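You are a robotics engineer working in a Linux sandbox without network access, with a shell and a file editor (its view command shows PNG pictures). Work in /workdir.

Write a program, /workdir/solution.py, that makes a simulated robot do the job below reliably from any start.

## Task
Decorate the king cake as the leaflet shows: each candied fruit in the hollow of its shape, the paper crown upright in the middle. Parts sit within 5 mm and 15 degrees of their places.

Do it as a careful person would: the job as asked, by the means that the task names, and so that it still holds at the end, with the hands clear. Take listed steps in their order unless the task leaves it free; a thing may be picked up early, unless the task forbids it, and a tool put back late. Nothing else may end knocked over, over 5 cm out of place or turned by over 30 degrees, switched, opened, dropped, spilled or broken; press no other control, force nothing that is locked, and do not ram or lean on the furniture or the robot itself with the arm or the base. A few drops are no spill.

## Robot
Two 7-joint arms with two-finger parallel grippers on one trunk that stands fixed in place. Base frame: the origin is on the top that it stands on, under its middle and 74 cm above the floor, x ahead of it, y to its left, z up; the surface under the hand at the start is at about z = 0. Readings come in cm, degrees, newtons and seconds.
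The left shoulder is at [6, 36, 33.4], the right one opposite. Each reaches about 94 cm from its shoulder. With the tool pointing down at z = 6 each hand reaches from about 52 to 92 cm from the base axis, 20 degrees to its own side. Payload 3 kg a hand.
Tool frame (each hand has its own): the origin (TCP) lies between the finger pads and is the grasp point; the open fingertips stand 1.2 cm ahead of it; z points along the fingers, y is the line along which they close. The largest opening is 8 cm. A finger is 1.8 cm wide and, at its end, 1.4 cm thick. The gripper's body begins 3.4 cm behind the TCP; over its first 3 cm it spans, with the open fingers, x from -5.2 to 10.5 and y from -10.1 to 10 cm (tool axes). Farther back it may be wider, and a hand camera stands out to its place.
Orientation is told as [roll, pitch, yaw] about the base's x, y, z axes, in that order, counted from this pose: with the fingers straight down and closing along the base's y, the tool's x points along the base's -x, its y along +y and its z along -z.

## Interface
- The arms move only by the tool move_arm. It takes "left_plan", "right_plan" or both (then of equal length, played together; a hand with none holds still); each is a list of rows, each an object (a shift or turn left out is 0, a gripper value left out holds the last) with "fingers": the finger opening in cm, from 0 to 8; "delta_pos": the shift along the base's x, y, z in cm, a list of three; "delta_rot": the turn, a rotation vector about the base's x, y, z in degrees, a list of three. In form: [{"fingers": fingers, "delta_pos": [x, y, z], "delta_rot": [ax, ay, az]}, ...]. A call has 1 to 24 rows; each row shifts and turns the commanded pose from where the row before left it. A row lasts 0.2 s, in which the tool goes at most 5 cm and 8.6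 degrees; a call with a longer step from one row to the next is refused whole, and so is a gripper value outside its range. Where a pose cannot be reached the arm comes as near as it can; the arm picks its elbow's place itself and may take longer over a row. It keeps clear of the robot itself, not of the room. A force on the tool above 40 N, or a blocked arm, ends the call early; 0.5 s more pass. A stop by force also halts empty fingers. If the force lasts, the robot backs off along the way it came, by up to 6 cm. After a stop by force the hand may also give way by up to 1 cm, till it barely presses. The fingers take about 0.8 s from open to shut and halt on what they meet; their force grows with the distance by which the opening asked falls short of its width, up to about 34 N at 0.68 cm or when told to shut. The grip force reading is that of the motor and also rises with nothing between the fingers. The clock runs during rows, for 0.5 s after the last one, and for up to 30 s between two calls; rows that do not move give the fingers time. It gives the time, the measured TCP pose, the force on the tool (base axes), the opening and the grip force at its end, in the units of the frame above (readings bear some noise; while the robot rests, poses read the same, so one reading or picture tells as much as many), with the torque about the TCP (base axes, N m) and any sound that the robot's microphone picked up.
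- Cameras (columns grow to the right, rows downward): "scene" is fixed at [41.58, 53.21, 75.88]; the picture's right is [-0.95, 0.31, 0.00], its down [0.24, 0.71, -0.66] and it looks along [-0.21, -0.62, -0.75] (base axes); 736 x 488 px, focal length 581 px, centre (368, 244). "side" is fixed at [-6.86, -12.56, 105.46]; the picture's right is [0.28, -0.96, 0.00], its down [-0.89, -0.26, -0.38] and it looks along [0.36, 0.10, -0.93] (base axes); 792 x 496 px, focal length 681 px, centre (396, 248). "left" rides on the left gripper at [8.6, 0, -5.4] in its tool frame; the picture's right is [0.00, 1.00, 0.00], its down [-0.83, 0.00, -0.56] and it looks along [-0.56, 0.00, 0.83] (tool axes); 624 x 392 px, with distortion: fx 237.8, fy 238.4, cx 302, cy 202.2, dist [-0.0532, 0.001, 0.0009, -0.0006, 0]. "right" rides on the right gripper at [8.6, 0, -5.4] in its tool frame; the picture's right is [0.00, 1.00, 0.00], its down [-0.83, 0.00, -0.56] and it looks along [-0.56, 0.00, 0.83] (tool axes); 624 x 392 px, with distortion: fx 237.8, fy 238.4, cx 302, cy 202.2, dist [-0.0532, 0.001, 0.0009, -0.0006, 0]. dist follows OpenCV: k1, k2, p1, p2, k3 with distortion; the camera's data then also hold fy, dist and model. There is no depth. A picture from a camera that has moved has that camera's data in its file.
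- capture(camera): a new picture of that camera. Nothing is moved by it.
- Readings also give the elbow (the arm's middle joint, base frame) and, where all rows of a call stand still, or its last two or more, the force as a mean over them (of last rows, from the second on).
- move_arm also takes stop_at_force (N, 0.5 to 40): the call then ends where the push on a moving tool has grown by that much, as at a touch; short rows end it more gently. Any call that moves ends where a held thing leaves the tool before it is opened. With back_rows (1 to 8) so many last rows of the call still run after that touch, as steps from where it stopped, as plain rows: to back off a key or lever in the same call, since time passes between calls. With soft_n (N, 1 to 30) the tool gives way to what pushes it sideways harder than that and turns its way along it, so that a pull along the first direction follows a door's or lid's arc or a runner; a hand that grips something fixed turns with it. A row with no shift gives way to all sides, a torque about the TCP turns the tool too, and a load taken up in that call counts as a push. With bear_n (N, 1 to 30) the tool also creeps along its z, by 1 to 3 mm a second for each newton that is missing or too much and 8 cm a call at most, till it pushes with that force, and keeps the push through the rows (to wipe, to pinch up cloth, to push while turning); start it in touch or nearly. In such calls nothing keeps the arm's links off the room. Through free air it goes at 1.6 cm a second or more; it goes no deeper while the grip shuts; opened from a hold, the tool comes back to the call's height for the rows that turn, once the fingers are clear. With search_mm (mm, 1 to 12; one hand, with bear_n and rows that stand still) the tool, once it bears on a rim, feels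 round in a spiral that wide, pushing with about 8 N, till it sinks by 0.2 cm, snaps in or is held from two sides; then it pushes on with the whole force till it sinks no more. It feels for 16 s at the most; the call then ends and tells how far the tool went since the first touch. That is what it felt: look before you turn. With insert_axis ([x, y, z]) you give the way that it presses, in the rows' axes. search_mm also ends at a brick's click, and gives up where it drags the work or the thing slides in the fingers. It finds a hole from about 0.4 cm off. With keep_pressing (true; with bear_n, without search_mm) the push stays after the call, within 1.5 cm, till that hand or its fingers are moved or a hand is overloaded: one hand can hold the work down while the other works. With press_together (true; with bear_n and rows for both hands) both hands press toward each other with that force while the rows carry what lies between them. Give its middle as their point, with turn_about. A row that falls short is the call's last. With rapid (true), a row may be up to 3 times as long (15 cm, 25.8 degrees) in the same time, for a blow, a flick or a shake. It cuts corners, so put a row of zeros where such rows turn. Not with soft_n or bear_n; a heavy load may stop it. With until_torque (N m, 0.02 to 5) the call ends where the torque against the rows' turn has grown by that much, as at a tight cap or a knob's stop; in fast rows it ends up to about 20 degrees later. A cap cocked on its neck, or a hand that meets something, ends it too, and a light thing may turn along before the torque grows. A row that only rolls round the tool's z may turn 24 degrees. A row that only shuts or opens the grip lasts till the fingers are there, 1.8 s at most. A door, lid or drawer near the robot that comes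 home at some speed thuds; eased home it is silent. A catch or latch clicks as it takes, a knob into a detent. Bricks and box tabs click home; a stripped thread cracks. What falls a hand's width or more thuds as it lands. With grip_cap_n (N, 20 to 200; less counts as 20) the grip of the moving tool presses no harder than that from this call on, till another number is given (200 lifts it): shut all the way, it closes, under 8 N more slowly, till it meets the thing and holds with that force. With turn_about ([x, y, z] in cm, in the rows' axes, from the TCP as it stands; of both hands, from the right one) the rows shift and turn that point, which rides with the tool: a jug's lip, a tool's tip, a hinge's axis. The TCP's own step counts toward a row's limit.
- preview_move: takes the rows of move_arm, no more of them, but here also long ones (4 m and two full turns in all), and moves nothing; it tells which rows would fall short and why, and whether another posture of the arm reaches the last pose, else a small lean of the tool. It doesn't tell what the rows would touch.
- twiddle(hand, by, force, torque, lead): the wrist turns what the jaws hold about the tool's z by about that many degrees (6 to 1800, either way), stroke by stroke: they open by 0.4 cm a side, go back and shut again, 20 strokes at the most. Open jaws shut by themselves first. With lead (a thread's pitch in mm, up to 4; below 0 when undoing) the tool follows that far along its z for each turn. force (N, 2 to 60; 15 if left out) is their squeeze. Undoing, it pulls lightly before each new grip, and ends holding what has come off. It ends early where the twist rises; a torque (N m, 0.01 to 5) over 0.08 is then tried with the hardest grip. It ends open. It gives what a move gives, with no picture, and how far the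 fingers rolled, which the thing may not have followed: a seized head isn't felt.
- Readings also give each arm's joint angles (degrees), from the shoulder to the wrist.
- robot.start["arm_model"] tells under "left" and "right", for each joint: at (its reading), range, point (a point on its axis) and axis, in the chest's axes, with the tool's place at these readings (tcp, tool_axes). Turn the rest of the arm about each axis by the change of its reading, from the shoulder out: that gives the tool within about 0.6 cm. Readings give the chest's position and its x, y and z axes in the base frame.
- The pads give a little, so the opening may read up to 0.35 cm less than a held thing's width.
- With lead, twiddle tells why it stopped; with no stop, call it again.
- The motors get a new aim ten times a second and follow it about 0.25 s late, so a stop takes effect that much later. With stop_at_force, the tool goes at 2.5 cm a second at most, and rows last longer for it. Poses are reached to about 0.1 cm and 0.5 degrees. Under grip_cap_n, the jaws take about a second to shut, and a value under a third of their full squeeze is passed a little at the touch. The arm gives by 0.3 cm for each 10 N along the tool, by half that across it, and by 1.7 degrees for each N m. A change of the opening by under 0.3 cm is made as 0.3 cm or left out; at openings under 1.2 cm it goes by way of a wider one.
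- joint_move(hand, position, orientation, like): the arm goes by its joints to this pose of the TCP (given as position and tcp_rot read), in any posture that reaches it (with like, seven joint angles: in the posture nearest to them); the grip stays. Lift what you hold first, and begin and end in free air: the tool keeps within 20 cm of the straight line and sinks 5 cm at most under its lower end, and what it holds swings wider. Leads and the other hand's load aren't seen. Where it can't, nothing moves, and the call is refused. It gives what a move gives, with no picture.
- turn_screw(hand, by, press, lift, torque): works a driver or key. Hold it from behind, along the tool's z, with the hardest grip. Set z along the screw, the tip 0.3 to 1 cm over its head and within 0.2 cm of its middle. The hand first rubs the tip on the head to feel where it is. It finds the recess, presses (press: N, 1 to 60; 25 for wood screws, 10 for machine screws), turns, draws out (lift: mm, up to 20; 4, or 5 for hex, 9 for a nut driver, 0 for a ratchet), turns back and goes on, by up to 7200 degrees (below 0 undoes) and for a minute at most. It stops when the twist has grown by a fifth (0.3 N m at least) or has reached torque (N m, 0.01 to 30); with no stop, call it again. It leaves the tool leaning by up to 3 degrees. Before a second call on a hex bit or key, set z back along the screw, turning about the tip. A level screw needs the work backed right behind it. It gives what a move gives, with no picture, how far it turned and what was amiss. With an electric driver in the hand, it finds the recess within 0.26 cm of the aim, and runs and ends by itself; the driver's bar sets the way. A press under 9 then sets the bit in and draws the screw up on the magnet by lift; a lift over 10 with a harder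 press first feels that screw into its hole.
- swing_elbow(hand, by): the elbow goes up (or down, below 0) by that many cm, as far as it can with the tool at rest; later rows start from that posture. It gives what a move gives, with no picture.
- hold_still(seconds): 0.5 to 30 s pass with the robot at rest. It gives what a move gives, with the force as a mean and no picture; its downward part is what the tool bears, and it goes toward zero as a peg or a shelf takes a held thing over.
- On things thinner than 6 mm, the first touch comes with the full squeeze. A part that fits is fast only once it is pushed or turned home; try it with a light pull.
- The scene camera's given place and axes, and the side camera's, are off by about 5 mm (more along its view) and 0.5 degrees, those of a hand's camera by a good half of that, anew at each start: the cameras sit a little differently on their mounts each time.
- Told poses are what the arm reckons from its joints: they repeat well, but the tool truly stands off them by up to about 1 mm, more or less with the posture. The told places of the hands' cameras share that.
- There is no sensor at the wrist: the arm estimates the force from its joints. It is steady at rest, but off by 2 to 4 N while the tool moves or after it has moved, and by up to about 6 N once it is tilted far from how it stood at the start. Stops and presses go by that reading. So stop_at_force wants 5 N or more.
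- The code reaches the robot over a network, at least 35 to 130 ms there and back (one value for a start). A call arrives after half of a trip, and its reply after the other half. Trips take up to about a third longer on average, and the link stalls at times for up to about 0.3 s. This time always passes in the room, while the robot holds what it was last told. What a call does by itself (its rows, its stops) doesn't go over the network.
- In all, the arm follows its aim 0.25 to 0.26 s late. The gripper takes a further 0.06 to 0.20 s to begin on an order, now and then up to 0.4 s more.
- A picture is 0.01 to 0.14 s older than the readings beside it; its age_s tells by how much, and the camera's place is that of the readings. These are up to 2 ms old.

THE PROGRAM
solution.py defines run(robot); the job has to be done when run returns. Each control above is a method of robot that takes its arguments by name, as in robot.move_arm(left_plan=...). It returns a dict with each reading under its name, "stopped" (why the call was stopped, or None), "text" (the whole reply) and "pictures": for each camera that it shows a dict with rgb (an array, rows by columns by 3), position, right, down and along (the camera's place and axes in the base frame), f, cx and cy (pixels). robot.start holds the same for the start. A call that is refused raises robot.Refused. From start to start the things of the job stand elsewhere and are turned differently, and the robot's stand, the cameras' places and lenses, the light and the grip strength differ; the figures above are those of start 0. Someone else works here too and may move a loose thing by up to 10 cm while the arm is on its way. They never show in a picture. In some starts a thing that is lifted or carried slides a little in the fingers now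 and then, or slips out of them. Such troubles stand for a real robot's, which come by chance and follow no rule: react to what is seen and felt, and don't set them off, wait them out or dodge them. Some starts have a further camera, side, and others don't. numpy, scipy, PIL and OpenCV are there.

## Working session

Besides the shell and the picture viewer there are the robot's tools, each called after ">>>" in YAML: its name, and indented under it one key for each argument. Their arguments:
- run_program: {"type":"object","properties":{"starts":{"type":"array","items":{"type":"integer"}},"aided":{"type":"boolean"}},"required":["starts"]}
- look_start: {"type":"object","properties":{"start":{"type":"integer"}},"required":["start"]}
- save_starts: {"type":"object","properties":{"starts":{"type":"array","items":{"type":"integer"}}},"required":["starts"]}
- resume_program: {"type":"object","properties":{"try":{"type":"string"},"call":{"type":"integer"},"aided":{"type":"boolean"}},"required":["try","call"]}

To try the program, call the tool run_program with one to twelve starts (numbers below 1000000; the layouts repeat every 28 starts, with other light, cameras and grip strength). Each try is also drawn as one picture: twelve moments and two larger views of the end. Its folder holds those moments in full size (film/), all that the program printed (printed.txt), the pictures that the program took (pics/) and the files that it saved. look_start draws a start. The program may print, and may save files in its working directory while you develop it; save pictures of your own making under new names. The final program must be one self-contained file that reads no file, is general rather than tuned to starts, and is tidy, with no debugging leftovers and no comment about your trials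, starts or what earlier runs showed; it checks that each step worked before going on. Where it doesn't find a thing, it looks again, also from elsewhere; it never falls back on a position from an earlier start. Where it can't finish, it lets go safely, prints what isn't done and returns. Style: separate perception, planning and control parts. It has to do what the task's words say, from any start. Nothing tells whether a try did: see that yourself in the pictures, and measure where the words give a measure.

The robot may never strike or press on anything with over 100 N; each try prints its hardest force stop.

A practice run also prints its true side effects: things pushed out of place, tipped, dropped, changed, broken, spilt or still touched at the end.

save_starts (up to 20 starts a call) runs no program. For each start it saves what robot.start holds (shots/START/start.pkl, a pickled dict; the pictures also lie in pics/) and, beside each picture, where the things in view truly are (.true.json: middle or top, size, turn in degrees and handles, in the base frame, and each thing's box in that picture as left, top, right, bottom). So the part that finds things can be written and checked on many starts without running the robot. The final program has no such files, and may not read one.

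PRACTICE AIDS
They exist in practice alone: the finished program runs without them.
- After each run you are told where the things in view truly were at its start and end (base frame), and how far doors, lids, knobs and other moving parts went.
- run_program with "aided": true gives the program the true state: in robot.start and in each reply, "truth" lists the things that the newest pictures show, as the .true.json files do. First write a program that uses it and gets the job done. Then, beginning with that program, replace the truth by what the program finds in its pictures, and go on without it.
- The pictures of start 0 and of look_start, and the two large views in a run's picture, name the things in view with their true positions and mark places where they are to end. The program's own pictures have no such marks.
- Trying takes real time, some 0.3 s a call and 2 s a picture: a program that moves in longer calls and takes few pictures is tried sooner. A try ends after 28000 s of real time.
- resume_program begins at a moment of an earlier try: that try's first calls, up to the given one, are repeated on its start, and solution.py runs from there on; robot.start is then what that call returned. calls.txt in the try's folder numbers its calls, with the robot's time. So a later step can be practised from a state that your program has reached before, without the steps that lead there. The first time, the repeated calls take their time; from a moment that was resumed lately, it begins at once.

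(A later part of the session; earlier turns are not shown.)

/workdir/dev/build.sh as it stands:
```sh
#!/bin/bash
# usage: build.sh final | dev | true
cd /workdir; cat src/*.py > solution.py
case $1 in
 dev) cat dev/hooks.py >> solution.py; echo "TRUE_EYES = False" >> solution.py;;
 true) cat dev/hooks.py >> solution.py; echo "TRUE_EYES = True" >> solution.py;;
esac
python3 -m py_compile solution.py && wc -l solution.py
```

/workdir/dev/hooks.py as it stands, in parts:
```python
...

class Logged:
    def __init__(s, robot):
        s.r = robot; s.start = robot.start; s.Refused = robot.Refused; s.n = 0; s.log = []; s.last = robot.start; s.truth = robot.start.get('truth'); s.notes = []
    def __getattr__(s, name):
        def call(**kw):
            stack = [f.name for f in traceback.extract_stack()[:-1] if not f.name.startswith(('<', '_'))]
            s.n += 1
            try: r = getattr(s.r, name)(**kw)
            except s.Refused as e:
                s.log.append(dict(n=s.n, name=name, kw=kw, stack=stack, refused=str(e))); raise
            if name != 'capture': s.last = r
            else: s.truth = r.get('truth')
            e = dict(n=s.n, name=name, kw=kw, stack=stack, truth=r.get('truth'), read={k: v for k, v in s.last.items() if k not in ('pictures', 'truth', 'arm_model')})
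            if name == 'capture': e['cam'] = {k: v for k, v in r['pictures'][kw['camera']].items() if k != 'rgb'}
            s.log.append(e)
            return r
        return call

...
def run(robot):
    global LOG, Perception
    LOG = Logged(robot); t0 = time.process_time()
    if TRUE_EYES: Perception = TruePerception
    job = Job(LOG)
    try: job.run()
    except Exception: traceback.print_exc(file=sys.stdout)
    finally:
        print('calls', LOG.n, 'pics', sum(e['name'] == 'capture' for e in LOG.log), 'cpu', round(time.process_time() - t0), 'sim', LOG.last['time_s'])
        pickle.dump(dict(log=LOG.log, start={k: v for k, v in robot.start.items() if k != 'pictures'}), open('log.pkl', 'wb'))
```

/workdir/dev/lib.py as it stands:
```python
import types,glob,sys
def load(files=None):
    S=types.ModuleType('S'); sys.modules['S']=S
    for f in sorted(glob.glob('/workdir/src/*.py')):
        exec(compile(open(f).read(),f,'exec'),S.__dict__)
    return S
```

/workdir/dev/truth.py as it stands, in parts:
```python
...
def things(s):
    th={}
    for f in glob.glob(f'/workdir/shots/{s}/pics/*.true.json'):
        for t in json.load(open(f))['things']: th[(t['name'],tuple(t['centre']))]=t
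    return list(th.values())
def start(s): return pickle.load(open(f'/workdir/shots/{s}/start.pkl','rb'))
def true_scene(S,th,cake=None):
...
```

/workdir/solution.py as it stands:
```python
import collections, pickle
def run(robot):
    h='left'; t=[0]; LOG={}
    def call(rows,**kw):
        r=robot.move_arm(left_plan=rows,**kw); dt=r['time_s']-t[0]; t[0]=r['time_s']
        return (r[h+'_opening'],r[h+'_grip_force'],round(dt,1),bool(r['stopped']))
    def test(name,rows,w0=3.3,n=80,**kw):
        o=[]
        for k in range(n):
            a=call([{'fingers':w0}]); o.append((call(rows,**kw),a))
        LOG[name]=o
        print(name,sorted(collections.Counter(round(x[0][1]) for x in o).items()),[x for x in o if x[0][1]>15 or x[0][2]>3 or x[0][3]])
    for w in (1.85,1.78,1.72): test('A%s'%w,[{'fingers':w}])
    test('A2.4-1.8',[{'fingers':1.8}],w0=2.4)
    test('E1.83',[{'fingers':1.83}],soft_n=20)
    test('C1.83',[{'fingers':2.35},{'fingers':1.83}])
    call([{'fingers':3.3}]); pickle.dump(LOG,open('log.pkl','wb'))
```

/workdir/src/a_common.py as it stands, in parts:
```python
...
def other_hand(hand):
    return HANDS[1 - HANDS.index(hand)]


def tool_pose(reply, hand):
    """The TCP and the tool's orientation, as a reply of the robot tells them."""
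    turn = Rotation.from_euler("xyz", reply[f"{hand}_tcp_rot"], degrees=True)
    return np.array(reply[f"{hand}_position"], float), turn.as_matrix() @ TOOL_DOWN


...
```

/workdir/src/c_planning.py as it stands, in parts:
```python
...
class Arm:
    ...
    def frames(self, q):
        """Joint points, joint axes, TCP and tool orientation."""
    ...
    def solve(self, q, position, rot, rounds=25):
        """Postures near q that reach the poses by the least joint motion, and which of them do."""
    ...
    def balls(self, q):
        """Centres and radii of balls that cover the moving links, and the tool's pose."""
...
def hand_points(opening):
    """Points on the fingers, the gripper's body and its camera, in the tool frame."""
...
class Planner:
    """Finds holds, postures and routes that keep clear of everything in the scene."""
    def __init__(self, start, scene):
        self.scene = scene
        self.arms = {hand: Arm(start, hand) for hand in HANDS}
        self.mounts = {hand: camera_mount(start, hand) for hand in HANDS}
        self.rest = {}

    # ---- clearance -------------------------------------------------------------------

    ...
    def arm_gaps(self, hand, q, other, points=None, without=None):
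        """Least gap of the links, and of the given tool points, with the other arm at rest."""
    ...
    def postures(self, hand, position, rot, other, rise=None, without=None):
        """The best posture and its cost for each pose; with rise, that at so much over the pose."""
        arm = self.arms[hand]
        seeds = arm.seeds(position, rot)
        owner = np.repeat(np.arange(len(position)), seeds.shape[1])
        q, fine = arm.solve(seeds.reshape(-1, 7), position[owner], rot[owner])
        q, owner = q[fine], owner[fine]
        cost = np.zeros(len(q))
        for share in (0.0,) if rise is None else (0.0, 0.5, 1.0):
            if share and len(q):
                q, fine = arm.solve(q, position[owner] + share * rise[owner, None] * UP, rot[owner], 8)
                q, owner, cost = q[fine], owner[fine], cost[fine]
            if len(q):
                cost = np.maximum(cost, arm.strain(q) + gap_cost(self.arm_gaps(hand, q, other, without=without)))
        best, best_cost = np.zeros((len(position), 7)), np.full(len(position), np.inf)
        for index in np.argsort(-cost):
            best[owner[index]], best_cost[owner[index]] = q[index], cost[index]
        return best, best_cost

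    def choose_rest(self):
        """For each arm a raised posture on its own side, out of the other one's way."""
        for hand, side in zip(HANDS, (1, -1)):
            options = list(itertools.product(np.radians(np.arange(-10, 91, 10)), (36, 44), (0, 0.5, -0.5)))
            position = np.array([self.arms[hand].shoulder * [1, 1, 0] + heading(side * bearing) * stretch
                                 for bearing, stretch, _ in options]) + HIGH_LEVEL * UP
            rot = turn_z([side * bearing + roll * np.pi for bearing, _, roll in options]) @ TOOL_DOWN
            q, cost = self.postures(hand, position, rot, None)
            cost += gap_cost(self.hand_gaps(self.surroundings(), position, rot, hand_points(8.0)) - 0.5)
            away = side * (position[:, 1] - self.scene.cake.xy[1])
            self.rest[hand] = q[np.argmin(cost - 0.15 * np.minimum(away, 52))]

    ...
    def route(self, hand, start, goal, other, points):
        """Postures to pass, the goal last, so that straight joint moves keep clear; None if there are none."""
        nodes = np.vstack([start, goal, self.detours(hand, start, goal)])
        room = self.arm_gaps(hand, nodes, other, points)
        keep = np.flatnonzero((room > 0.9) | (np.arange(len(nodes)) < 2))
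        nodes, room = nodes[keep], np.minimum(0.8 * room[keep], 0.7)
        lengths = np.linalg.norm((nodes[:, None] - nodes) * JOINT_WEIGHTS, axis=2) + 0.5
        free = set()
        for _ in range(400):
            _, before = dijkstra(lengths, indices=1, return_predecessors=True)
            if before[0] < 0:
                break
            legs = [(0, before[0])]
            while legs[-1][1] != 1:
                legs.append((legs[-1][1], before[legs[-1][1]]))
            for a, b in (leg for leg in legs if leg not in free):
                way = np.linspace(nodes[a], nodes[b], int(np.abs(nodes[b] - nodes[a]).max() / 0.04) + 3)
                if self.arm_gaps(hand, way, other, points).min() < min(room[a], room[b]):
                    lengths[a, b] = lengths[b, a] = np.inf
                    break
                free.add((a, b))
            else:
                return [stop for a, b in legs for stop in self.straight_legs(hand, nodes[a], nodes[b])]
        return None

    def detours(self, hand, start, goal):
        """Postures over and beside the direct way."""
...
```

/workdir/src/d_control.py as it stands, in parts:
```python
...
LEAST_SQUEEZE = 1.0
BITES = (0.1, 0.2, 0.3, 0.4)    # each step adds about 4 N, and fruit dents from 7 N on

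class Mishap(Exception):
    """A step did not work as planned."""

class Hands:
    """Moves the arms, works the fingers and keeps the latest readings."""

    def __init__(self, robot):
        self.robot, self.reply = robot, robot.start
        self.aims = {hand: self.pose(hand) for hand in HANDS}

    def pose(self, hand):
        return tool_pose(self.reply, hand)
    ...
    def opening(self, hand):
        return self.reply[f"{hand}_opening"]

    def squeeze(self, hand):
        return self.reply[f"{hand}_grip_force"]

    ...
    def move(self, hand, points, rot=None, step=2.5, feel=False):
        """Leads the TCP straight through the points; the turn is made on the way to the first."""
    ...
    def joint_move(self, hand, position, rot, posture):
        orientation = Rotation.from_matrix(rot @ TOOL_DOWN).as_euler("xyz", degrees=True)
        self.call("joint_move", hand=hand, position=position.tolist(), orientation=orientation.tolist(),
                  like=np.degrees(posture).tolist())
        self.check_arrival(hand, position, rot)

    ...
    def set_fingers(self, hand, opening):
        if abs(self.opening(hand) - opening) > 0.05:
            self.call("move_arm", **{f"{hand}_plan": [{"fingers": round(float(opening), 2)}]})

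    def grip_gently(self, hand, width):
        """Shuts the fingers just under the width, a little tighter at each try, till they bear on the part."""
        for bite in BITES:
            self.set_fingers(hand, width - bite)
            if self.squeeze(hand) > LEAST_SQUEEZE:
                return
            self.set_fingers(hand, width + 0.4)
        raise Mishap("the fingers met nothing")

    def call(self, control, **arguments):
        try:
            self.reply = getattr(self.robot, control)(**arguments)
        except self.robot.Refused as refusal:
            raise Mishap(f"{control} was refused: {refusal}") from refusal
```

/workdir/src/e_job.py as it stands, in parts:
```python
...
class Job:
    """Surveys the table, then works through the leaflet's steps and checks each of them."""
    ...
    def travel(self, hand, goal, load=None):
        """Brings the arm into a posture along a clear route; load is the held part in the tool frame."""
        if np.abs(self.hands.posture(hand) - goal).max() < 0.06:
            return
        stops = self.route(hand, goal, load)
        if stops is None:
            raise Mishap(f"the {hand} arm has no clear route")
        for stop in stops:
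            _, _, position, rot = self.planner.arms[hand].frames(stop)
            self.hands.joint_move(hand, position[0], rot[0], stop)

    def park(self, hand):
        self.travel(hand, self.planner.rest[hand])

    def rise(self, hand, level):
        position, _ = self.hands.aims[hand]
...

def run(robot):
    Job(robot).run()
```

```bash
cd /workdir && python3 - <<'E'
s=open('src/c_planning.py').read()
s=s.replace("        self.rest = {}\n","        self.rest = {}\n        self.shunned = {hand: np.zeros((0, 7)) for hand in HANDS}\n")
s=s.replace('''        q, owner = q[fine], owner[fine]
        cost = np.zeros(len(q))''','''        q, owner = q[fine], owner[fine]
        cost = np.zeros(len(q))''')
s=s.replace('''        best, best_cost = np.zeros((len(position), 7))''','''        cost[self.is_shunned(hand, q)] = np.inf
        best, best_cost = np.zeros((len(position), 7))''')
s=s.replace('''    def choose_rest(self):''','''    def shun(self, hand, posture):
        """Keeps later plans away from a posture that the robot would not take."""
        self.shunned[hand] = np.vstack([self.shunned[hand], posture])
        if self.is_shunned(hand, self.rest[hand][None])[0]:
            self.choose_rest()

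    def is_shunned(self, hand, q):
        return (np.abs(q[:, None] - self.shunned[hand]).max(2, initial=0) < 0.2).any(1)

    def choose_rest(self):''')
s=s.replace("keep = np.flatnonzero((room > 0.9) |","keep = np.flatnonzero((room > 0.9) & ~self.is_shunned(hand, nodes) |")
open('src/c_planning.py','w').write(s)
s=open('src/e_job.py').read()
s=s.replace('''            self.hands.joint_move(hand, position[0], rot[0], stop)
''','''            try:
                self.hands.joint_move(hand, position[0], rot[0], stop)
            except Refusal:
                self.planner.shun(hand, stop)
                raise
''')
open('src/e_job.py','w').write(s)
s=open('src/d_control.py').read()
s=s.replace('''class Hands:''','''class Refusal(Mishap):
    """The robot would not make a move."""


class Hands:''').replace('raise Mishap(f"{control} was','raise Refusal(f"{control} was')
s=s.replace("BITES = (0.1, 0.2, 0.3, 0.4)    # each step adds about 4 N, and fruit dents from 7 N on","BITES = (0.18, 0.36)    # a tenth of a cm gives about 2.5 N, and fruit dents from 7 N on")
s=s.replace('''        for bite in BITES:
            self.set_fingers(hand, width - bite)
            if self.squeeze(hand) > LEAST_SQUEEZE:
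                return
            self.set_fingers(hand, width + 0.4)
''','''        wide = self.opening(hand)
        for bite in BITES:
            self.set_fingers(hand, width - bite)
            if self.squeeze(hand) > LEAST_SQUEEZE:
                return
            self.set_fingers(hand, wide)
''')
open('src/d_control.py','w').write(s)
s=open('dev/hooks.py').read()
s=s.replace("def run(robot):",'''def grip_stats(n):
    plain = Hands.grip_gently
    def f(self, hand, width):
        wide = round(self.opening(hand), 1); out = []
        for k in range(n if width < 5 else 2):
            t = self.reply['time_s']; self.set_fingers(hand, width - BITES[0]); dt = self.reply['time_s'] - t
            out.append('%.0f' % self.squeeze(hand) + ('L' if dt > 3.5 else '') + ('S' if self.reply['stopped'] else ''))
            self.set_fingers(hand, wide)
        print('[' + ' '.join(out) + ']', end=' ')
        return plain(self, hand, width)
    Hands.grip_gently = f

def run(robot):''')
s=s.replace("    job = Job(LOG)","    if GRIP_STATS: grip_stats(GRIP_STATS)\n    job = Job(LOG)").replace("class Logged:","GRIP_STATS = 0\nclass Logged:")
open('dev/hooks.py','w').write(s)
E
cat > dev/dbg1.py <<'E'
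import sys,pickle; sys.path.insert(0,'dev')
import lib,truth,numpy as np
S=lib.load(); np.set_printoptions(precision=1,suppress=True,linewidth=200)
def why(P,h,a,b,o,pts):
    way=np.linspace(a,b,12); arm=P.arms[h]; c,r,tcp,tool=arm.balls(way)
    print('  ',h,'from',np.degrees(a),tcp[0],'to',np.degrees(b),tcp[-1],'other',np.degrees(o),P.arms[S.other_hand(h)].frames(o)[2])
    print('  gaps',P.arm_gaps(h,way,o,pts),'no other',P.arm_gaps(h,way,None,pts))
    n=P.detours(h,a,b); print('  nodes',len(n),(P.arm_gaps(h,n,o,pts)>.9).sum())
for s in range(28):
    st=truth.start(s); sc=truth.true_scene(S,truth.things(s),truth.CAKE.get(s)); P=S.Planner(st,sc)
    P.choose_rest(); q={}
    for h in S.HANDS:
        p,R=S.tool_pose(st,h); p[2]=max(p[2],36); q[h]=P.arms[h].solve(np.radians(st[h+'_joint angles']),p,R)[0][0]
    print(s,sc.cake.xy,[ (P.arms[h].frames(P.rest[h])[2][0]) for h in S.HANDS], [P.arm_gaps(h,P.rest[h][None],None,S.hand_points(8)) for h in S.HANDS])
    for h in S.HANDS:
        if not P.route(h,q[h],P.rest[h],q[S.other_hand(h)],S.hand_points(8)): why(P,h,q[h],P.rest[h],q[S.other_hand(h)],S.hand_points(8))
        q[h]=P.rest[h]
E
OMP_NUM_THREADS=1 python3 dev/dbg1.py
```

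```text
0 [33.7 -8. ] [array([47.3, 51.1, 36. ]), array([ 37.2, -54. ,  36. ])] [array([3.]), array([1.7])]
1 [33.7 -8. ] [array([47.3, 51. , 36. ]), array([ 37.2, -54. ,  36. ])] [array([3.]), array([1.7])]
2 [33.7  7. ] [array([39.7, 64.3, 36. ]), array([ 50., -36.,  36.])] [array([3.]), array([1.4])]
   right from [ 10.3   6.5   4.6 106.2  -0.6  67.3  15.1] [ 63.3 -21.   36. ] to [-36.7 -24.   33.2 135.2  14.1  65.9  78.3] [ 50. -36.  36.] other [-40.  -19.9   0.  135.6  -0.   64.3  90. ] [[39.7 64.3 36. ]]
  gaps [-0.1  0.2  0.7  0.9  0.9  1.   1.   1.1  1.1  1.2  1.3  1.4] no other [-0.1  0.2  0.7  0.9  0.9  1.   1.   1.1  1.1  1.2  1.3  1.4]
  nodes 117 63
3 [33.7  2. ] [array([44.1, 58. , 36. ]), array([ 49.3, -43.6,  36. ])] [array([3.]), array([1.6])]
4 [33.7  2. ] [array([37.2, 54. , 36. ]), array([ 49.3, -43.6,  36. ])] [array([3.]), array([1.6])]
5 [33.7  2. ] [array([44.1, 58. , 36. ]), array([ 49.3, -43.7,  36. ])] [array([3.]), array([1.5])]
6 [33.7  7. ] [array([33.6, 59.1, 36. ]), array([ 50., -36.,  36.])] [array([3.]), array([1.4])]
7 [33.7  2. ] [array([37.2, 54. , 36. ]), array([ 49.3, -43.6,  36. ])] [array([3.]), array([1.6])]
8 [33.7  2. ] [array([44.1, 58. , 36. ]), array([ 49.3, -43.6,  36. ])] [array([3.]), array([1.6])]
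9 [ 33.7 -38. ] [array([41.4, 29.7, 36. ]), array([  6., -80.,  36.])] [array([3.]), array([2.7])]
10 [33.7  2. ] [array([44.1, 58. , 36. ]), array([ 49.3, -43.6,  36. ])] [array([3.]), array([1.6])]
11 [ 33.7 -38. ] [array([41.5, 29.7, 36. ]), array([  6., -80.,  36.])] [array([3.]), array([2.3])]
12 [33.7  2. ] [array([37.2, 54. , 36. ]), array([ 49.4, -43.6,  36. ])] [array([3.]), array([1.6])]
   left from [  6.    6.1   3.  106.7  -0.4  67.2   9. ] [64.2 27.  36. ] to [-30.  -35.1   0.  147.9   0.   67.2  90. ] [37.2 54.  36. ] other [  9.6 -11.4   5.  127.2   1.2  64.1  14.1] [[ 53.2 -23.4  36. ]]
  gaps [-0.4  0.1  0.8  1.5  1.9  2.5  3.   3.   3.   3.   3.   3. ] no other [-0.4  0.1  0.8  1.5  1.9  2.5  3.   3.   3.   3.   3.   3. ]
  nodes 118 73
13 [ 33.7 -18. ] [array([50., 36., 36.]), array([ 29.2, -63.6,  36. ])] [array([3.]), array([1.4])]
14 [33.7  2. ] [array([44.1, 58. , 36. ]), array([ 49.3, -43.6,  36. ])] [array([3.]), array([1.6])]
15 [33.7  2. ] [array([44.1, 58. , 36. ]), array([ 49.3, -43.6,  36. ])] [array([3.]), array([1.6])]
16 [33.7  2. ] [array([44.1, 58. , 36. ]), array([ 49.4, -43.6,  36. ])] [array([3.]), array([1.5])]
17 [33.7 -3. ] [array([37.2, 54. , 36. ]), array([ 39.9, -48.3,  36. ])] [array([3.]), array([1.8])]
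18 [28.7  7. ] [array([39.7, 64.3, 36. ]), array([ 50., -36.,  36.])] [array([3.]), array([1.4])]
19 [28.7  7. ] [array([39.7, 64.3, 36. ]), array([ 50., -36.,  36.])] [array([3.]), array([1.4])]
   right from [ 13.6   8.6   6.  103.5  -1.   68.   19.9] [ 63.  -16.1  36. ] to [-36.7 -24.   33.2 135.2  14.2  65.9  78.3] [ 50. -36.  36.] other [-40.  -19.9  -0.  135.6   0.   64.3   0. ] [[39.7 64.3 36. ]]
  gaps [-1.7 -1.4 -1.  -0.6 -0.2 -0.1  0.1  0.4  0.7  1.1  1.3  1.4] no other [-1.7 -1.4 -1.  -0.6 -0.2 -0.1  0.1  0.4  0.7  1.1  1.3  1.4]
  nodes 116 36
20 [ 33.7 -38. ] [array([49.3, 28.4, 36. ]), array([  6., -80.,  36.])] [array([3.]), array([2.7])]
21 [ 33.7 -48. ] [array([49.3, 28.4, 36. ]), array([  6., -80.,  36.])] [array([3.]), array([3.])]
22 [33.7  2. ] [array([33.6, 59.1, 36. ]), array([ 49.3, -43.7,  36. ])] [array([3.]), array([1.5])]
23 [28.7 -3. ] [array([37.2, 54. , 36. ]), array([ 39.8, -48.3,  36. ])] [array([3.]), array([1.7])]
   left from [  8.4   0.5   6.5 113.7  -0.1  65.8  15. ] [59.9 21.6 36. ] to [-30.  -35.   -0.  147.9   0.   67.1   0. ] [37.2 54.  36. ] other [ 10.5  -9.1   4.6 124.7   0.8  64.4  14.7] [[ 54.3 -22.8  36. ]]
  gaps [-0.7 -0.4  0.   0.5  1.2  1.8  2.6  3.   3.   3.   3.   3. ] no other [-0.7 -0.4  0.   0.5  1.2  1.8  2.6  3.   3.   3.   3.   3. ]
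  nodes 118 63
24 [ 33.7 -18. ] [array([50., 36., 36.]), array([ 29.2, -63.6,  36. ])] [array([3.]), array([1.4])]
25 [33.7 -8. ] [array([47.3, 51.1, 36. ]), array([ 37.2, -54. ,  36. ])] [array([3.]), array([1.7])]
26 [33.7  2. ] [array([44.1, 58. , 36. ]), array([ 49.3, -43.7,  36. ])] [array([3.]), array([1.5])]
27 [33.7  2. ] [array([33.6, 59.1, 36. ]), array([ 49.3, -43.7,  36. ])] [array([3.]), array([1.5])]
```

```bash
cd /workdir && python3 - <<'E'
s=open('src/c_planning.py').read()
s=s.replace("np.minimum(0.8 * room[keep], 0.7)","np.minimum(room[keep] - 0.2 * np.abs(room[keep]) - 0.02, 0.7)")
open('src/c_planning.py','w').write(s)
E
dev/build.sh true; echo "GRIP_STATS = 7" >> solution.py
```

```text
1214 solution.py
```

>>> run_program:
  starts: [0,1,9,18]
  aided: true

```text
start 0: the program ran to its end; ended at 527 s after 453 calls; force stops 0; side effects: none; picture: runs/013_start0/film.png
truly, at the start (base frame, cm): candied orange middle [25.5, 19.3, 1.2], turned 29.0 degrees; candied cherry middle [29.9, -40.5, 1.4], turned -3.0 degrees; candied pumpkin strip middle [32.5, 14.2, 1.1], turned 21.0 degrees; candied fig middle [40.0, -31.9, 1.8], turned -13.0 degrees; candied orange middle [35.6, -39.4, 1.2], turned 33.0 degrees; candied cherry middle [36.5, 21.8, 1.4], turned 31.0 degrees; candied pumpkin strip middle [28.4, -33.9, 1.1], turned 35.0 degrees; candied fig middle [26.4, 13.0, 1.8], turned -3.0 degrees; candied orange middle [37.9, 15.2, 1.2], turned -4.0 degrees; candied cherry middle [31.1, 20.4, 1.4], turned 11.0 degrees; candied pumpkin strip middle [41.3, -38.3, 1.1], turned -11.0 degrees; candied fig middle [34.3, -32.8, 1.8], turned 28.0 degrees; paper crown middle [19.9, -57.4, 2.0], turned 5.0 degrees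; leaflet middle [61.4, -4.1, 13.3], turned -94.0 degrees; king cake middle [33.7, -8.0, 2.8], turned -90.0 degrees; fruit dish middle [34.7, -36.1, 0.6], turned -78.0 degrees
truly, at the end (base frame, cm): candied orange middle [37.9, -15.2, 5.6], turned -60.0 degrees; candied cherry middle [26.4, -12.2, 5.8], turned 75.0 degrees; candied pumpkin strip middle [42.0, -7.9, 5.6], turned 0.0 degrees; candied fig middle [26.5, -3.8, 6.2], turned 38.0 degrees; candied orange middle [38.0, -0.7, 5.6], turned 59.0 degrees; candied cherry middle [33.7, 0.4, 5.8], turned 25.0 degrees; candied pumpkin strip middle [29.5, -15.1, 5.6], turned 60.0 degrees; candied fig middle [41.0, -3.8, 6.2], turned -38.0 degrees; candied orange middle [25.3, -8.0, 5.6], turned 0.0 degrees; candied cherry middle [41.0, -12.2, 5.8], turned -31.0 degrees; candied pumpkin strip middle [29.6, -0.8, 5.6], turned 120.0 degrees; candied fig middle [33.7, -16.4, 6.2], turned 1.0 degrees; paper crown middle [33.8, -7.9, 2.4], turned 23.0 degrees; leaflet middle [57.0, 69.0, 13.3], turned -90.0 degrees; cinnamon shaker middle [34.7, 45.5, 4.1], turned -90.0 degrees; silver sieve middle [34.2, 55.0, 1.2], turned -90.0 degrees
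#24 orange r+0 c2 [25.5 19.3] [5 4 3S 3 3 4 3] grip 1.9 3.7N off [-0.   -0.03  0.05] 0
#57 orange r+20 c4 [ 35.6 -39.4] Trying again: the orange is not where it was.
#63 orange r-20E c10 [ 36.2 -36.5] [3 3 5 3 3 25 3] grip 3.57 2.6N off [0.1  0.03 0.05] 1
#95 orange l+0 c2 [37.9 15.2] [32S 26 4 4 4 3 3] grip 1.86 3.2N off [-0.   -0.    0.05] 0
#128 pumpki l+30 c5 [ 28.4 -33.9] [9 10 10 11 10 10 9] grip 1.41 10.4N off [0.   0.07 0.1 ] 0
#160 pumpki r+0 c1 [32.5 14.2] [9 10 10 10 10 10 10] grip 1.41 10.4N off [-0.1  0.1  0.1] 0
#195 pumpki r+0 c1 [ 41.3 -38.3] [10 10 10 10 10 10 10] grip 1.41 9.4N off [ 0.1  -0.07  0.1 ] 0
#227 fig r+0 c2 [ 40.  -31.9] [3 4 3 3 4 4 3] grip 2.7 3.6N off [0.07 0.   0.  ] 0
#259 fig r+0 c1 [26.4 13. ] [4 4 3 4 3 3 4] grip 2.7 3.6N off [0.03 0.   0.  ] 0
#291 fig l+20 c3 [ 34.3 -32.8] [3 4 4 3 3 4 3] grip 2.7 3.3N off [0. 0. 0.] 0
#325 cherry r+20 c5 [ 29.9 -40.5] [2 0 0 0 0 0 0] grip 1.86 1.7N off [-0.03 -0.    0.05] 0
#361 cherry r+0 c1 [36.5 21.8] [2 5 2 5 2 5 3] grip 1.98 5.4N off [ 0.   -0.    0.05] 0
#393 cherry r+0 c1 [31.1 20.4] [3 5 2 0 0 0 0] grip 1.9 1.5N off [0.03 0.   0.05] 0
#427 paper  r+42 c12 [ 19.9 -57.4] [2 1] grip 5.43 1.7N Trying again: the right hand did not get there: stopped in row 2 (right hand): the force on the tool changed by as much as was asked; the commanded pose now lies on the row's line, as far along as the tool got.
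calls 453 pics 106 cpu 17 sim 526.0

start 1: the program ran to its end; ended at 545 s after 477 calls; force stops 0; side effects: rei cherry1 broken; rei cherry2 broken; picture: runs/013_start1/film.png
truly, at the start (base frame, cm): candied orange middle [20.3, 22.9, 1.2], turned 3.0 degrees; candied cherry middle [22.2, -36.5, 1.4], turned -18.0 degrees; candied pumpkin strip middle [24.3, 15.2, 1.1], turned -6.0 degrees; candied fig middle [34.2, -30.9, 1.8], turned -28.0 degrees; candied orange middle [28.0, -36.9, 1.2], turned 17.0 degrees; candied cherry middle [31.2, 20.2, 1.4], turned 5.0 degrees; candied pumpkin strip middle [22.5, -29.7, 1.1], turned 20.0 degrees; candied fig middle [18.3, 16.9, 1.8], turned -30.0 degrees; candied orange middle [29.6, 13.7, 1.2], turned -30.0 degrees; candied cherry middle [25.7, 21.4, 1.4], turned -16.0 degrees; candied pumpkin strip middle [33.8, -37.3, 1.1], turned -26.0 degrees; candied fig middle [28.5, -30.2, 1.8], turned 13.0 degrees; paper crown middle [39.9, -49.4, 2.0], turned 37.0 degrees; leaflet middle [59.0, -12.0, 13.3], turned -89.0 degrees; king cake middle [33.7, -8.0, 2.8], turned -90.0 degrees; fruit dish middle [28.0, -33.6, 0.6], turned -93.0 degrees
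truly, at the end (base frame, cm): candied orange middle [37.9, -0.7, 5.6], turned 60.0 degrees; candied cherry middle [26.4, -12.2, 5.8], turned -60.0 degrees; candied pumpkin strip middle [42.0, -8.0, 5.6], turned 0.0 degrees; candied fig middle [33.7, -16.4, 6.2], turned -44.0 degrees; candied orange middle [25.3, -7.9, 5.6], turned 1.0 degrees; candied cherry middle [33.7, 0.4, 5.8], turned -22.0 degrees; candied pumpkin strip middle [22.5, -29.7, 1.1], turned 20.0 degrees; candied fig middle [26.4, -3.8, 6.2], turned 38.0 degrees; candied orange middle [37.9, -15.3, 5.6], turned -60.0 degrees; candied cherry middle [41.0, -12.2, 5.8], turned -74.0 degrees; candied pumpkin strip middle [29.5, -15.2, 5.6], turned 60.0 degrees; candied fig middle [41.0, -3.8, 6.2], turned 55.0 degrees; paper crown middle [33.7, -8.0, 2.4], turned 113.0 degrees; leaflet middle [57.0, 69.0, 13.3], turned -90.0 degrees; cinnamon shaker middle [34.7, 45.5, 4.1], turned -90.0 degrees; brown cap middle [25.2, 46.0, 0.8], turned 90.0 degrees
22 orange r+30 c6 [20.3 22.9] [4S 4 3 4 3 3 4] grip 1.9 3.5N off [-0.    0.03  0.05] 0
#56 orange r+30 c6 [ 28.  -36.9] [3 4 4 4 4 4 4] grip 1.94 3.3N off [-0.    0.1   0.05] 1
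#88 orange r+0 c1 [29.6 13.7] [4 4 12 4 11 3 12] grip 1.94 3.8N off [-0.   -0.03  0.05] 0
#120 pumpki r+0 c1 [24.3 15.2] [7 6 7 6 7 7 7] grip 1.43 7.4N off [-0.1  0.   0.1] 0
#152 pumpki r-20 c3 [ 33.8 -37.3] [7 7 7 7 8 7 7] grip 1.43 7.1N    SLIDE pumpkin strip [0.12 0.11 0.21] tilt 1 call 178
off [0.   0.07 0.1 ] 0
#184 pumpki l+20 c5 [ 22.5 -29.7] Trying again: the left hand did not get there: it fell short.
#191 pumpki l+20 c5 [ 22.5 -29.7] Trying again: the left hand did not get there: it fell short.
#194 pumpki l+20 c5 [ 22.5 -29.7] Trying again: the left hand did not get there: it fell short.
#197 pumpki l+20 c5 [ 22.5 -29.7] Trying again: the left hand did not get there: it fell short.
#200 pumpki l+20 c5 [ 22.5 -29.7] Trying again: the left hand did not get there: it fell short.
#203 pumpki l+20 c5 [ 22.5 -29.7] Trying again: the left hand did not get there: it fell short.
#206 pumpki l+20 c5 [ 22.5 -29.7] Trying again: the left hand did not get there: it fell short.
#209 pumpki l+20 c5 [ 22.5 -29.7] Trying again: the left hand did not get there: it fell short.
#212 pumpki l+20 c5 [ 22.5 -29.7] Trying again: the left hand did not get there: it fell short.
#215 pumpki l+20 c5 [ 22.5 -29.7] Trying again: the left hand did not get there: it fell short.
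#218 fig l-20 c3 [ 34.2 -30.9] [3 4 4 4 4 4 4] grip 2.72 3.8N off [0. 0. 0.] 0
#250 fig l+10 c3 [ 28.5 -30.2] [3 4 4 3 3 4 4] grip 2.72 4.2N off [0.03 0.   0.  ] 0
#283 fig r+10 c3 [18.3 16.9] [3 3 3 4 4 4 3] grip 2.69 3.4N off [-0.03  0.    0.  ] 0
#318 cherry r+0 c1 [31.2 20.2] [2 5 2 0 0 0 0] grip 1.84 1.2N off [ 0.   -0.    0.05] 0
#352 cherry r-10 c2 [25.7 21.4] [2 3 5 3 5 2 6] grip 2.04 2.2N off [0.03 0.   0.05] 0
#384 cherry l-20 c6 [ 22.2 -36.5] Trying again: joint_move was refused: it found no way there; nothing moved.
#388 cherry l+30 c7 [ 22.2 -36.5] Trying again: joint_move was refused: it found no way there; nothing moved.
#391 cherry l+30 c7 [ 22.2 -36.5] Trying again: joint_move was refused: it found no way there; nothing moved.
#393 cherry l+42 c8 [ 22.2 -36.5] [2 0 0 0 0 0 0] Trying again: the fingers met nothing.
#420 cherry l+42 c8 [ 22.2 -36.5] [0 0 0 0 0 0 0] grip 1.87 1.2N off [-0.03 -0.    0.05] 0
#452 paper  r+0 c4 [ 39.9 -49.4] [0 5] grip 5.44 1.6N off [0.  0.  0.1] 0
calls 477 pics 107 cpu 25 sim 545.1

start 9: the program ran to its end; ended at 915 s after 837 calls; force stops 0; side effects: rei cherry2 broken; picture: runs/013_start9/film.png
truly, at the start (base frame, cm): candied orange middle [28.4, -7.9, 1.2], turned 9.0 degrees; candied cherry middle [26.7, -71.6, 1.4], turned 3.0 degrees; candied pumpkin strip middle [33.3, -15.1, 1.1], turned 1.0 degrees; candied fig middle [35.8, -62.1, 1.8], turned -7.0 degrees; candied orange middle [32.2, -70.0, 1.2], turned 38.0 degrees; candied cherry middle [39.5, -9.3, 1.4], turned 12.0 degrees; candied pumpkin strip middle [24.5, -65.2, 1.1], turned 41.0 degrees; candied fig middle [27.1, -14.2, 1.8], turned -23.0 degrees; candied orange middle [38.7, -16.0, 1.2], turned -23.0 degrees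; candied cherry middle [34.0, -8.8, 1.4], turned -9.0 degrees; candied pumpkin strip middle [37.8, -68.3, 1.1], turned -5.0 degrees; candied fig middle [30.3, -63.5, 1.8], turned 34.0 degrees; paper crown middle [14.9, -84.7, 2.0], turned 12.0 degrees; fruit dish middle [33.5, -11.9, 0.6], turned -98.0 degrees; king cake middle [33.7, -38.0, 2.8], turned -90.0 degrees; cinnamon shaker middle [34.7, 15.5, 4.1], turned -90.0 degrees
truly, at the end (base frame, cm): candied orange middle [25.3, -38.0, 5.6], turned 179.0 degrees; candied cherry middle [26.7, -71.6, 1.4], turned 3.0 degrees; candied pumpkin strip middle [33.1, -15.0, 1.1], turned 1.0 degrees; candied fig middle [33.8, -46.3, 6.2], turned 1.0 degrees; candied orange middle [37.8, -45.4, 5.6], turned 120.0 degrees; candied cherry middle [39.5, -9.3, 1.4], turned 13.0 degrees; candied pumpkin strip middle [29.5, -45.2, 5.6], turned 60.0 degrees; candied fig middle [26.4, -33.7, 6.2], turned 60.0 degrees; candied orange middle [37.9, -30.7, 5.6], turned 60.0 degrees; candied cherry middle [34.0, -8.8, 1.4], turned -9.0 degrees; candied pumpkin strip middle [42.0, -38.0, 5.6], turned 0.0 degrees; candied fig middle [41.0, -33.7, 6.2], turned 75.0 degrees; paper crown middle [33.7, -37.9, 2.4], turned -22.0 degrees; leaflet middle [57.1, 39.0, 13.3], turned -90.0 degrees; silver sieve middle [34.2, 25.0, 1.2], turned -90.0 degrees; cinnamon shaker middle [34.7, 15.5, 4.1], turned -90.0 degrees
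ll 152
off [-0.    0.    0.05] 1
#156 pumpki r+30 c8 [ 24.5 -65.2] [16 17 16 16 16 17 17] grip 1.41 15.7N off [0.   0.07 0.1 ] 0
#188 pumpki r+0 c1 [ 37.8 -68.3] [16 16 16 16 16 16 16] grip 1.41 16.0N off [-0.1  0.   0.1] 0
#220 pumpki l-10 c2 [ 33.3 -15.1] [16 16 16 16 16 16 16] grip 1.41 16.2N Trying again: joint_move was refused: it found no way there; nothing moved.
#253 pumpki l+10 c2 [ 33.3 -15.1] [16 16 16 12 15 16 16] grip 1.41 15.9N Trying again: joint_move was refused: it found no way there; nothing moved.
#285 pumpki l+10 c3 [ 33.2 -15. ] [16 16 16 16 13 16 16] grip 1.41 15.6N Trying again: joint_move was refused: it found no way there; nothing moved.
#317 pumpki l-10 c3 [ 33.2 -15. ] [16 16 16 16 16 16 16] grip 1.41 15.9N Trying again: joint_move was refused: it found no way there; nothing moved.
#349 pumpki l+0 c3 [ 33.2 -15. ] [16 16 16 16 16 15 13] grip 1.41 16.6N Trying again: joint_move was refused: it found no way there; nothing moved.
#381 fig r-20 c3 [ 35.8 -62.1] [4 4 4 4 4 4 5] grip 2.7 4.5N off [0.1 0.1 0. ] 0
#413 fig r+0 c1 [ 30.3 -63.5] [4 4 4 4 5 4 4] grip 2.7 3.6N off [0.03 0.1  0.  ] 0
#445 fig l+20 c4 [ 27.1 -14.2] [4 4 4 5 4 4 4] grip 2.7 4.4N Trying again: joint_move was refused: it found no way there; nothing moved.
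#479 fig l+20 c4 [ 27.  -14.2] [4 5 4 4 4 4 4] grip 2.7 4.0N off [-0.03  0.1   0.  ] 0
#511 cherry l+0 c1 [39.5 -9.3] [3 6 6 2 27 0 0] Trying again: the fingers met nothing.
#537 cherry l+0 c1 [39.5 -9.3] [0 0 0 0 0 0 0] Trying again: the fingers met nothing.
#562 cherry l+0 c1 [39.5 -9.3] [0 0 0 0 0 0 0] Trying again: the fingers met nothing.
#587 cherry l+0 c1 [39.5 -9.3] [0 0 0 0 0 0 0] Trying again: the fingers met nothing.
#612 cherry l+0 c1 [39.5 -9.3] [0 0 0 0 0 0 0] Trying again: the fingers met nothing.
#637 cherry l+0 c1 [39.5 -9.3] [0 0 0 0 0 0 0] Trying again: the fingers met nothing.
#662 cherry l+0 c1 [39.5 -9.3] [0 0 0 0 0 0 0] Trying again: the fingers met nothing.
#687 cherry l+0 c1 [39.5 -9.3] [0 0 0 0 0 0 0] Trying again: the fingers met nothing.
#712 cherry l+0 c1 [39.5 -9.3] [0 0 0 0 0 0 0] Trying again: the fingers met nothing.
#737 cherry l+0 c1 [39.5 -9.3] [0 0 0 0 0 0 0] Trying again: the fingers met nothing.
#762 cherry l+0 c1 [39.5 -9.3] [0 0 0 0 0 0 0] Trying again: the fingers met nothing.
#787 cherry l+0 c1 [39.5 -9.3] [0 0 0 0 0 0 0] Trying again: the fingers met nothing.
#812 paper  r+20 c6 [ 14.9 -84.7] [3 4] grip 5.34 4.6N off [0.  0.1 0.1] 0
calls 837 pics 161 cpu 37 sim 915.4

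start 18: the program ran to its end; ended at 514 s after 445 calls; force stops 0; side effects: none; picture: runs/013_start18/film.png
truly, at the start (base frame, cm): candied orange middle [21.6, 33.6, 1.2], turned 17.0 degrees; candied cherry middle [25.8, -21.1, 1.4], turned -25.0 degrees; candied pumpkin strip middle [27.4, 27.2, 1.1], turned 9.0 degrees; candied fig middle [38.3, -17.0, 1.8], turned -35.0 degrees; candied orange middle [31.4, -22.3, 1.2], turned 10.0 degrees; candied cherry middle [32.8, 33.7, 1.4], turned 19.0 degrees; candied pumpkin strip middle [26.9, -14.5, 1.1], turned 13.0 degrees; candied fig middle [21.1, 27.2, 1.8], turned -15.0 degrees; candied orange middle [32.9, 27.0, 1.2], turned -16.0 degrees; candied cherry middle [27.2, 33.5, 1.4], turned -2.0 degrees; candied pumpkin strip middle [37.1, -23.4, 1.1], turned -34.0 degrees; candied fig middle [32.8, -15.7, 1.8], turned 6.0 degrees; paper crown middle [24.2, -39.5, 2.0], turned -84.0 degrees; leaflet middle [57.8, -0.4, 13.3], turned -89.0 degrees; fruit dish middle [31.9, -18.9, 0.6], turned -101.0 degrees; king cake middle [28.7, 7.0, 2.8], turned -90.0 degrees
truly, at the end (base frame, cm): candied orange middle [20.3, 7.0, 5.6], turned 0.0 degrees; candied cherry middle [35.9, 2.8, 5.8], turned 16.0 degrees; candied pumpkin strip middle [24.5, 14.2, 5.6], turned -60.0 degrees; candied fig middle [21.4, 11.2, 6.2], turned -8.0 degrees; candied orange middle [33.0, -0.2, 5.6], turned 125.0 degrees; candied cherry middle [21.5, 2.8, 5.8], turned -38.0 degrees; candied pumpkin strip middle [24.5, -0.2, 5.6], turned 60.0 degrees; candied fig middle [36.0, 11.2, 6.2], turned 7.0 degrees; candied orange middle [32.9, 14.3, 5.6], turned 60.0 degrees; candied cherry middle [28.7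, 15.4, 5.8], turned -44.0 degrees; candied pumpkin strip middle [37.0, 7.0, 5.6], turned 0.0 degrees; candied fig middle [28.7, -1.4, 6.2], turned 22.0 degrees; paper crown middle [28.7, 7.1, 2.4], turned -45.0 degrees; cinnamon shaker middle [29.7, 60.5, 4.1], turned -90.0 degrees; leaflet middle [52.0, 84.0, 13.3], turned -90.0 degrees; silver sieve middle [29.2, 70.0, 1.2], turned -90.0 degrees
#24 orange r-10 c6 [32.9 27. ] [4 4 4 4 4 4 5] grip 1.96 3.7N off [0.   0.03 0.05] 0
#57 orange l+42 c10 [21.6 33.6] [4 4 4 4 4 4 4] grip 1.92 3.8N off [ 0.   -0.    0.05] 0
#91 orange l+10 c3 [ 31.4 -22.3] [4 4 4 4 4 4 4] grip 1.92 4.1N off [0.1  0.07 0.05] 5
#125 pumpki l+30 c8 [27.4 27.2] [8 8 8 8 7 8 7] grip 1.44 7.7N off [ 0.   -0.07  0.1 ] 0
#157 pumpki l+0 c1 [ 26.9 -14.5] [7 8 8 8 8 8 8] grip 1.4 7.6N off [0.   0.07 0.1 ] 0
#189 pumpki r+0 c2 [ 37.1 -23.4] [7 8 8 8 7 8 8] grip 1.4 7.5N off [-0.1  0.   0.1] 0
#223 fig r+0 c1 [ 38.3 -17. ] [3 3 4 4 4 3 4] grip 2.68 4.0N off [-0.03  0.    0.  ] 0
#255 fig r+30 c7 [21.1 27.2] [4 4 4 4 4 4 4] grip 2.68 4.6N off [0.03 0.   0.  ] 0
#288 fig r-10 c2 [ 32.8 -15.7] [3 4 4 4 4 4 4] grip 2.68 4.1N off [0. 0. 0.] 0
#320 cherry l-10 c2 [ 25.8 -21.1] [2 6 6 3 9 2 3] grip 1.96 6.2N off [-0.07  0.    0.05] 0
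#354 cherry l-20 c4 [32.8 33.7] [6 3 6 5 3 10 2] grip 2.04 3.3N off [ 0.07 -0.    0.05] 0
#386 cherry l+30 c6 [27.2 33.5] [10 2 2 7 3 6 3] grip 2.0 6.2N off [0.   0.   0.05] 0
#418 paper  r+42 c10 [ 24.2 -39.5] [2 7] grip 5.32 4.8N Trying again: the right hand did not get there: stopped in row 2 (right hand): the force on the tool changed by as much as was asked; the commanded pose now lies on the row's line, as far along as the tool got.
calls 445 pics 104 cpu 22 sim 513.6
```

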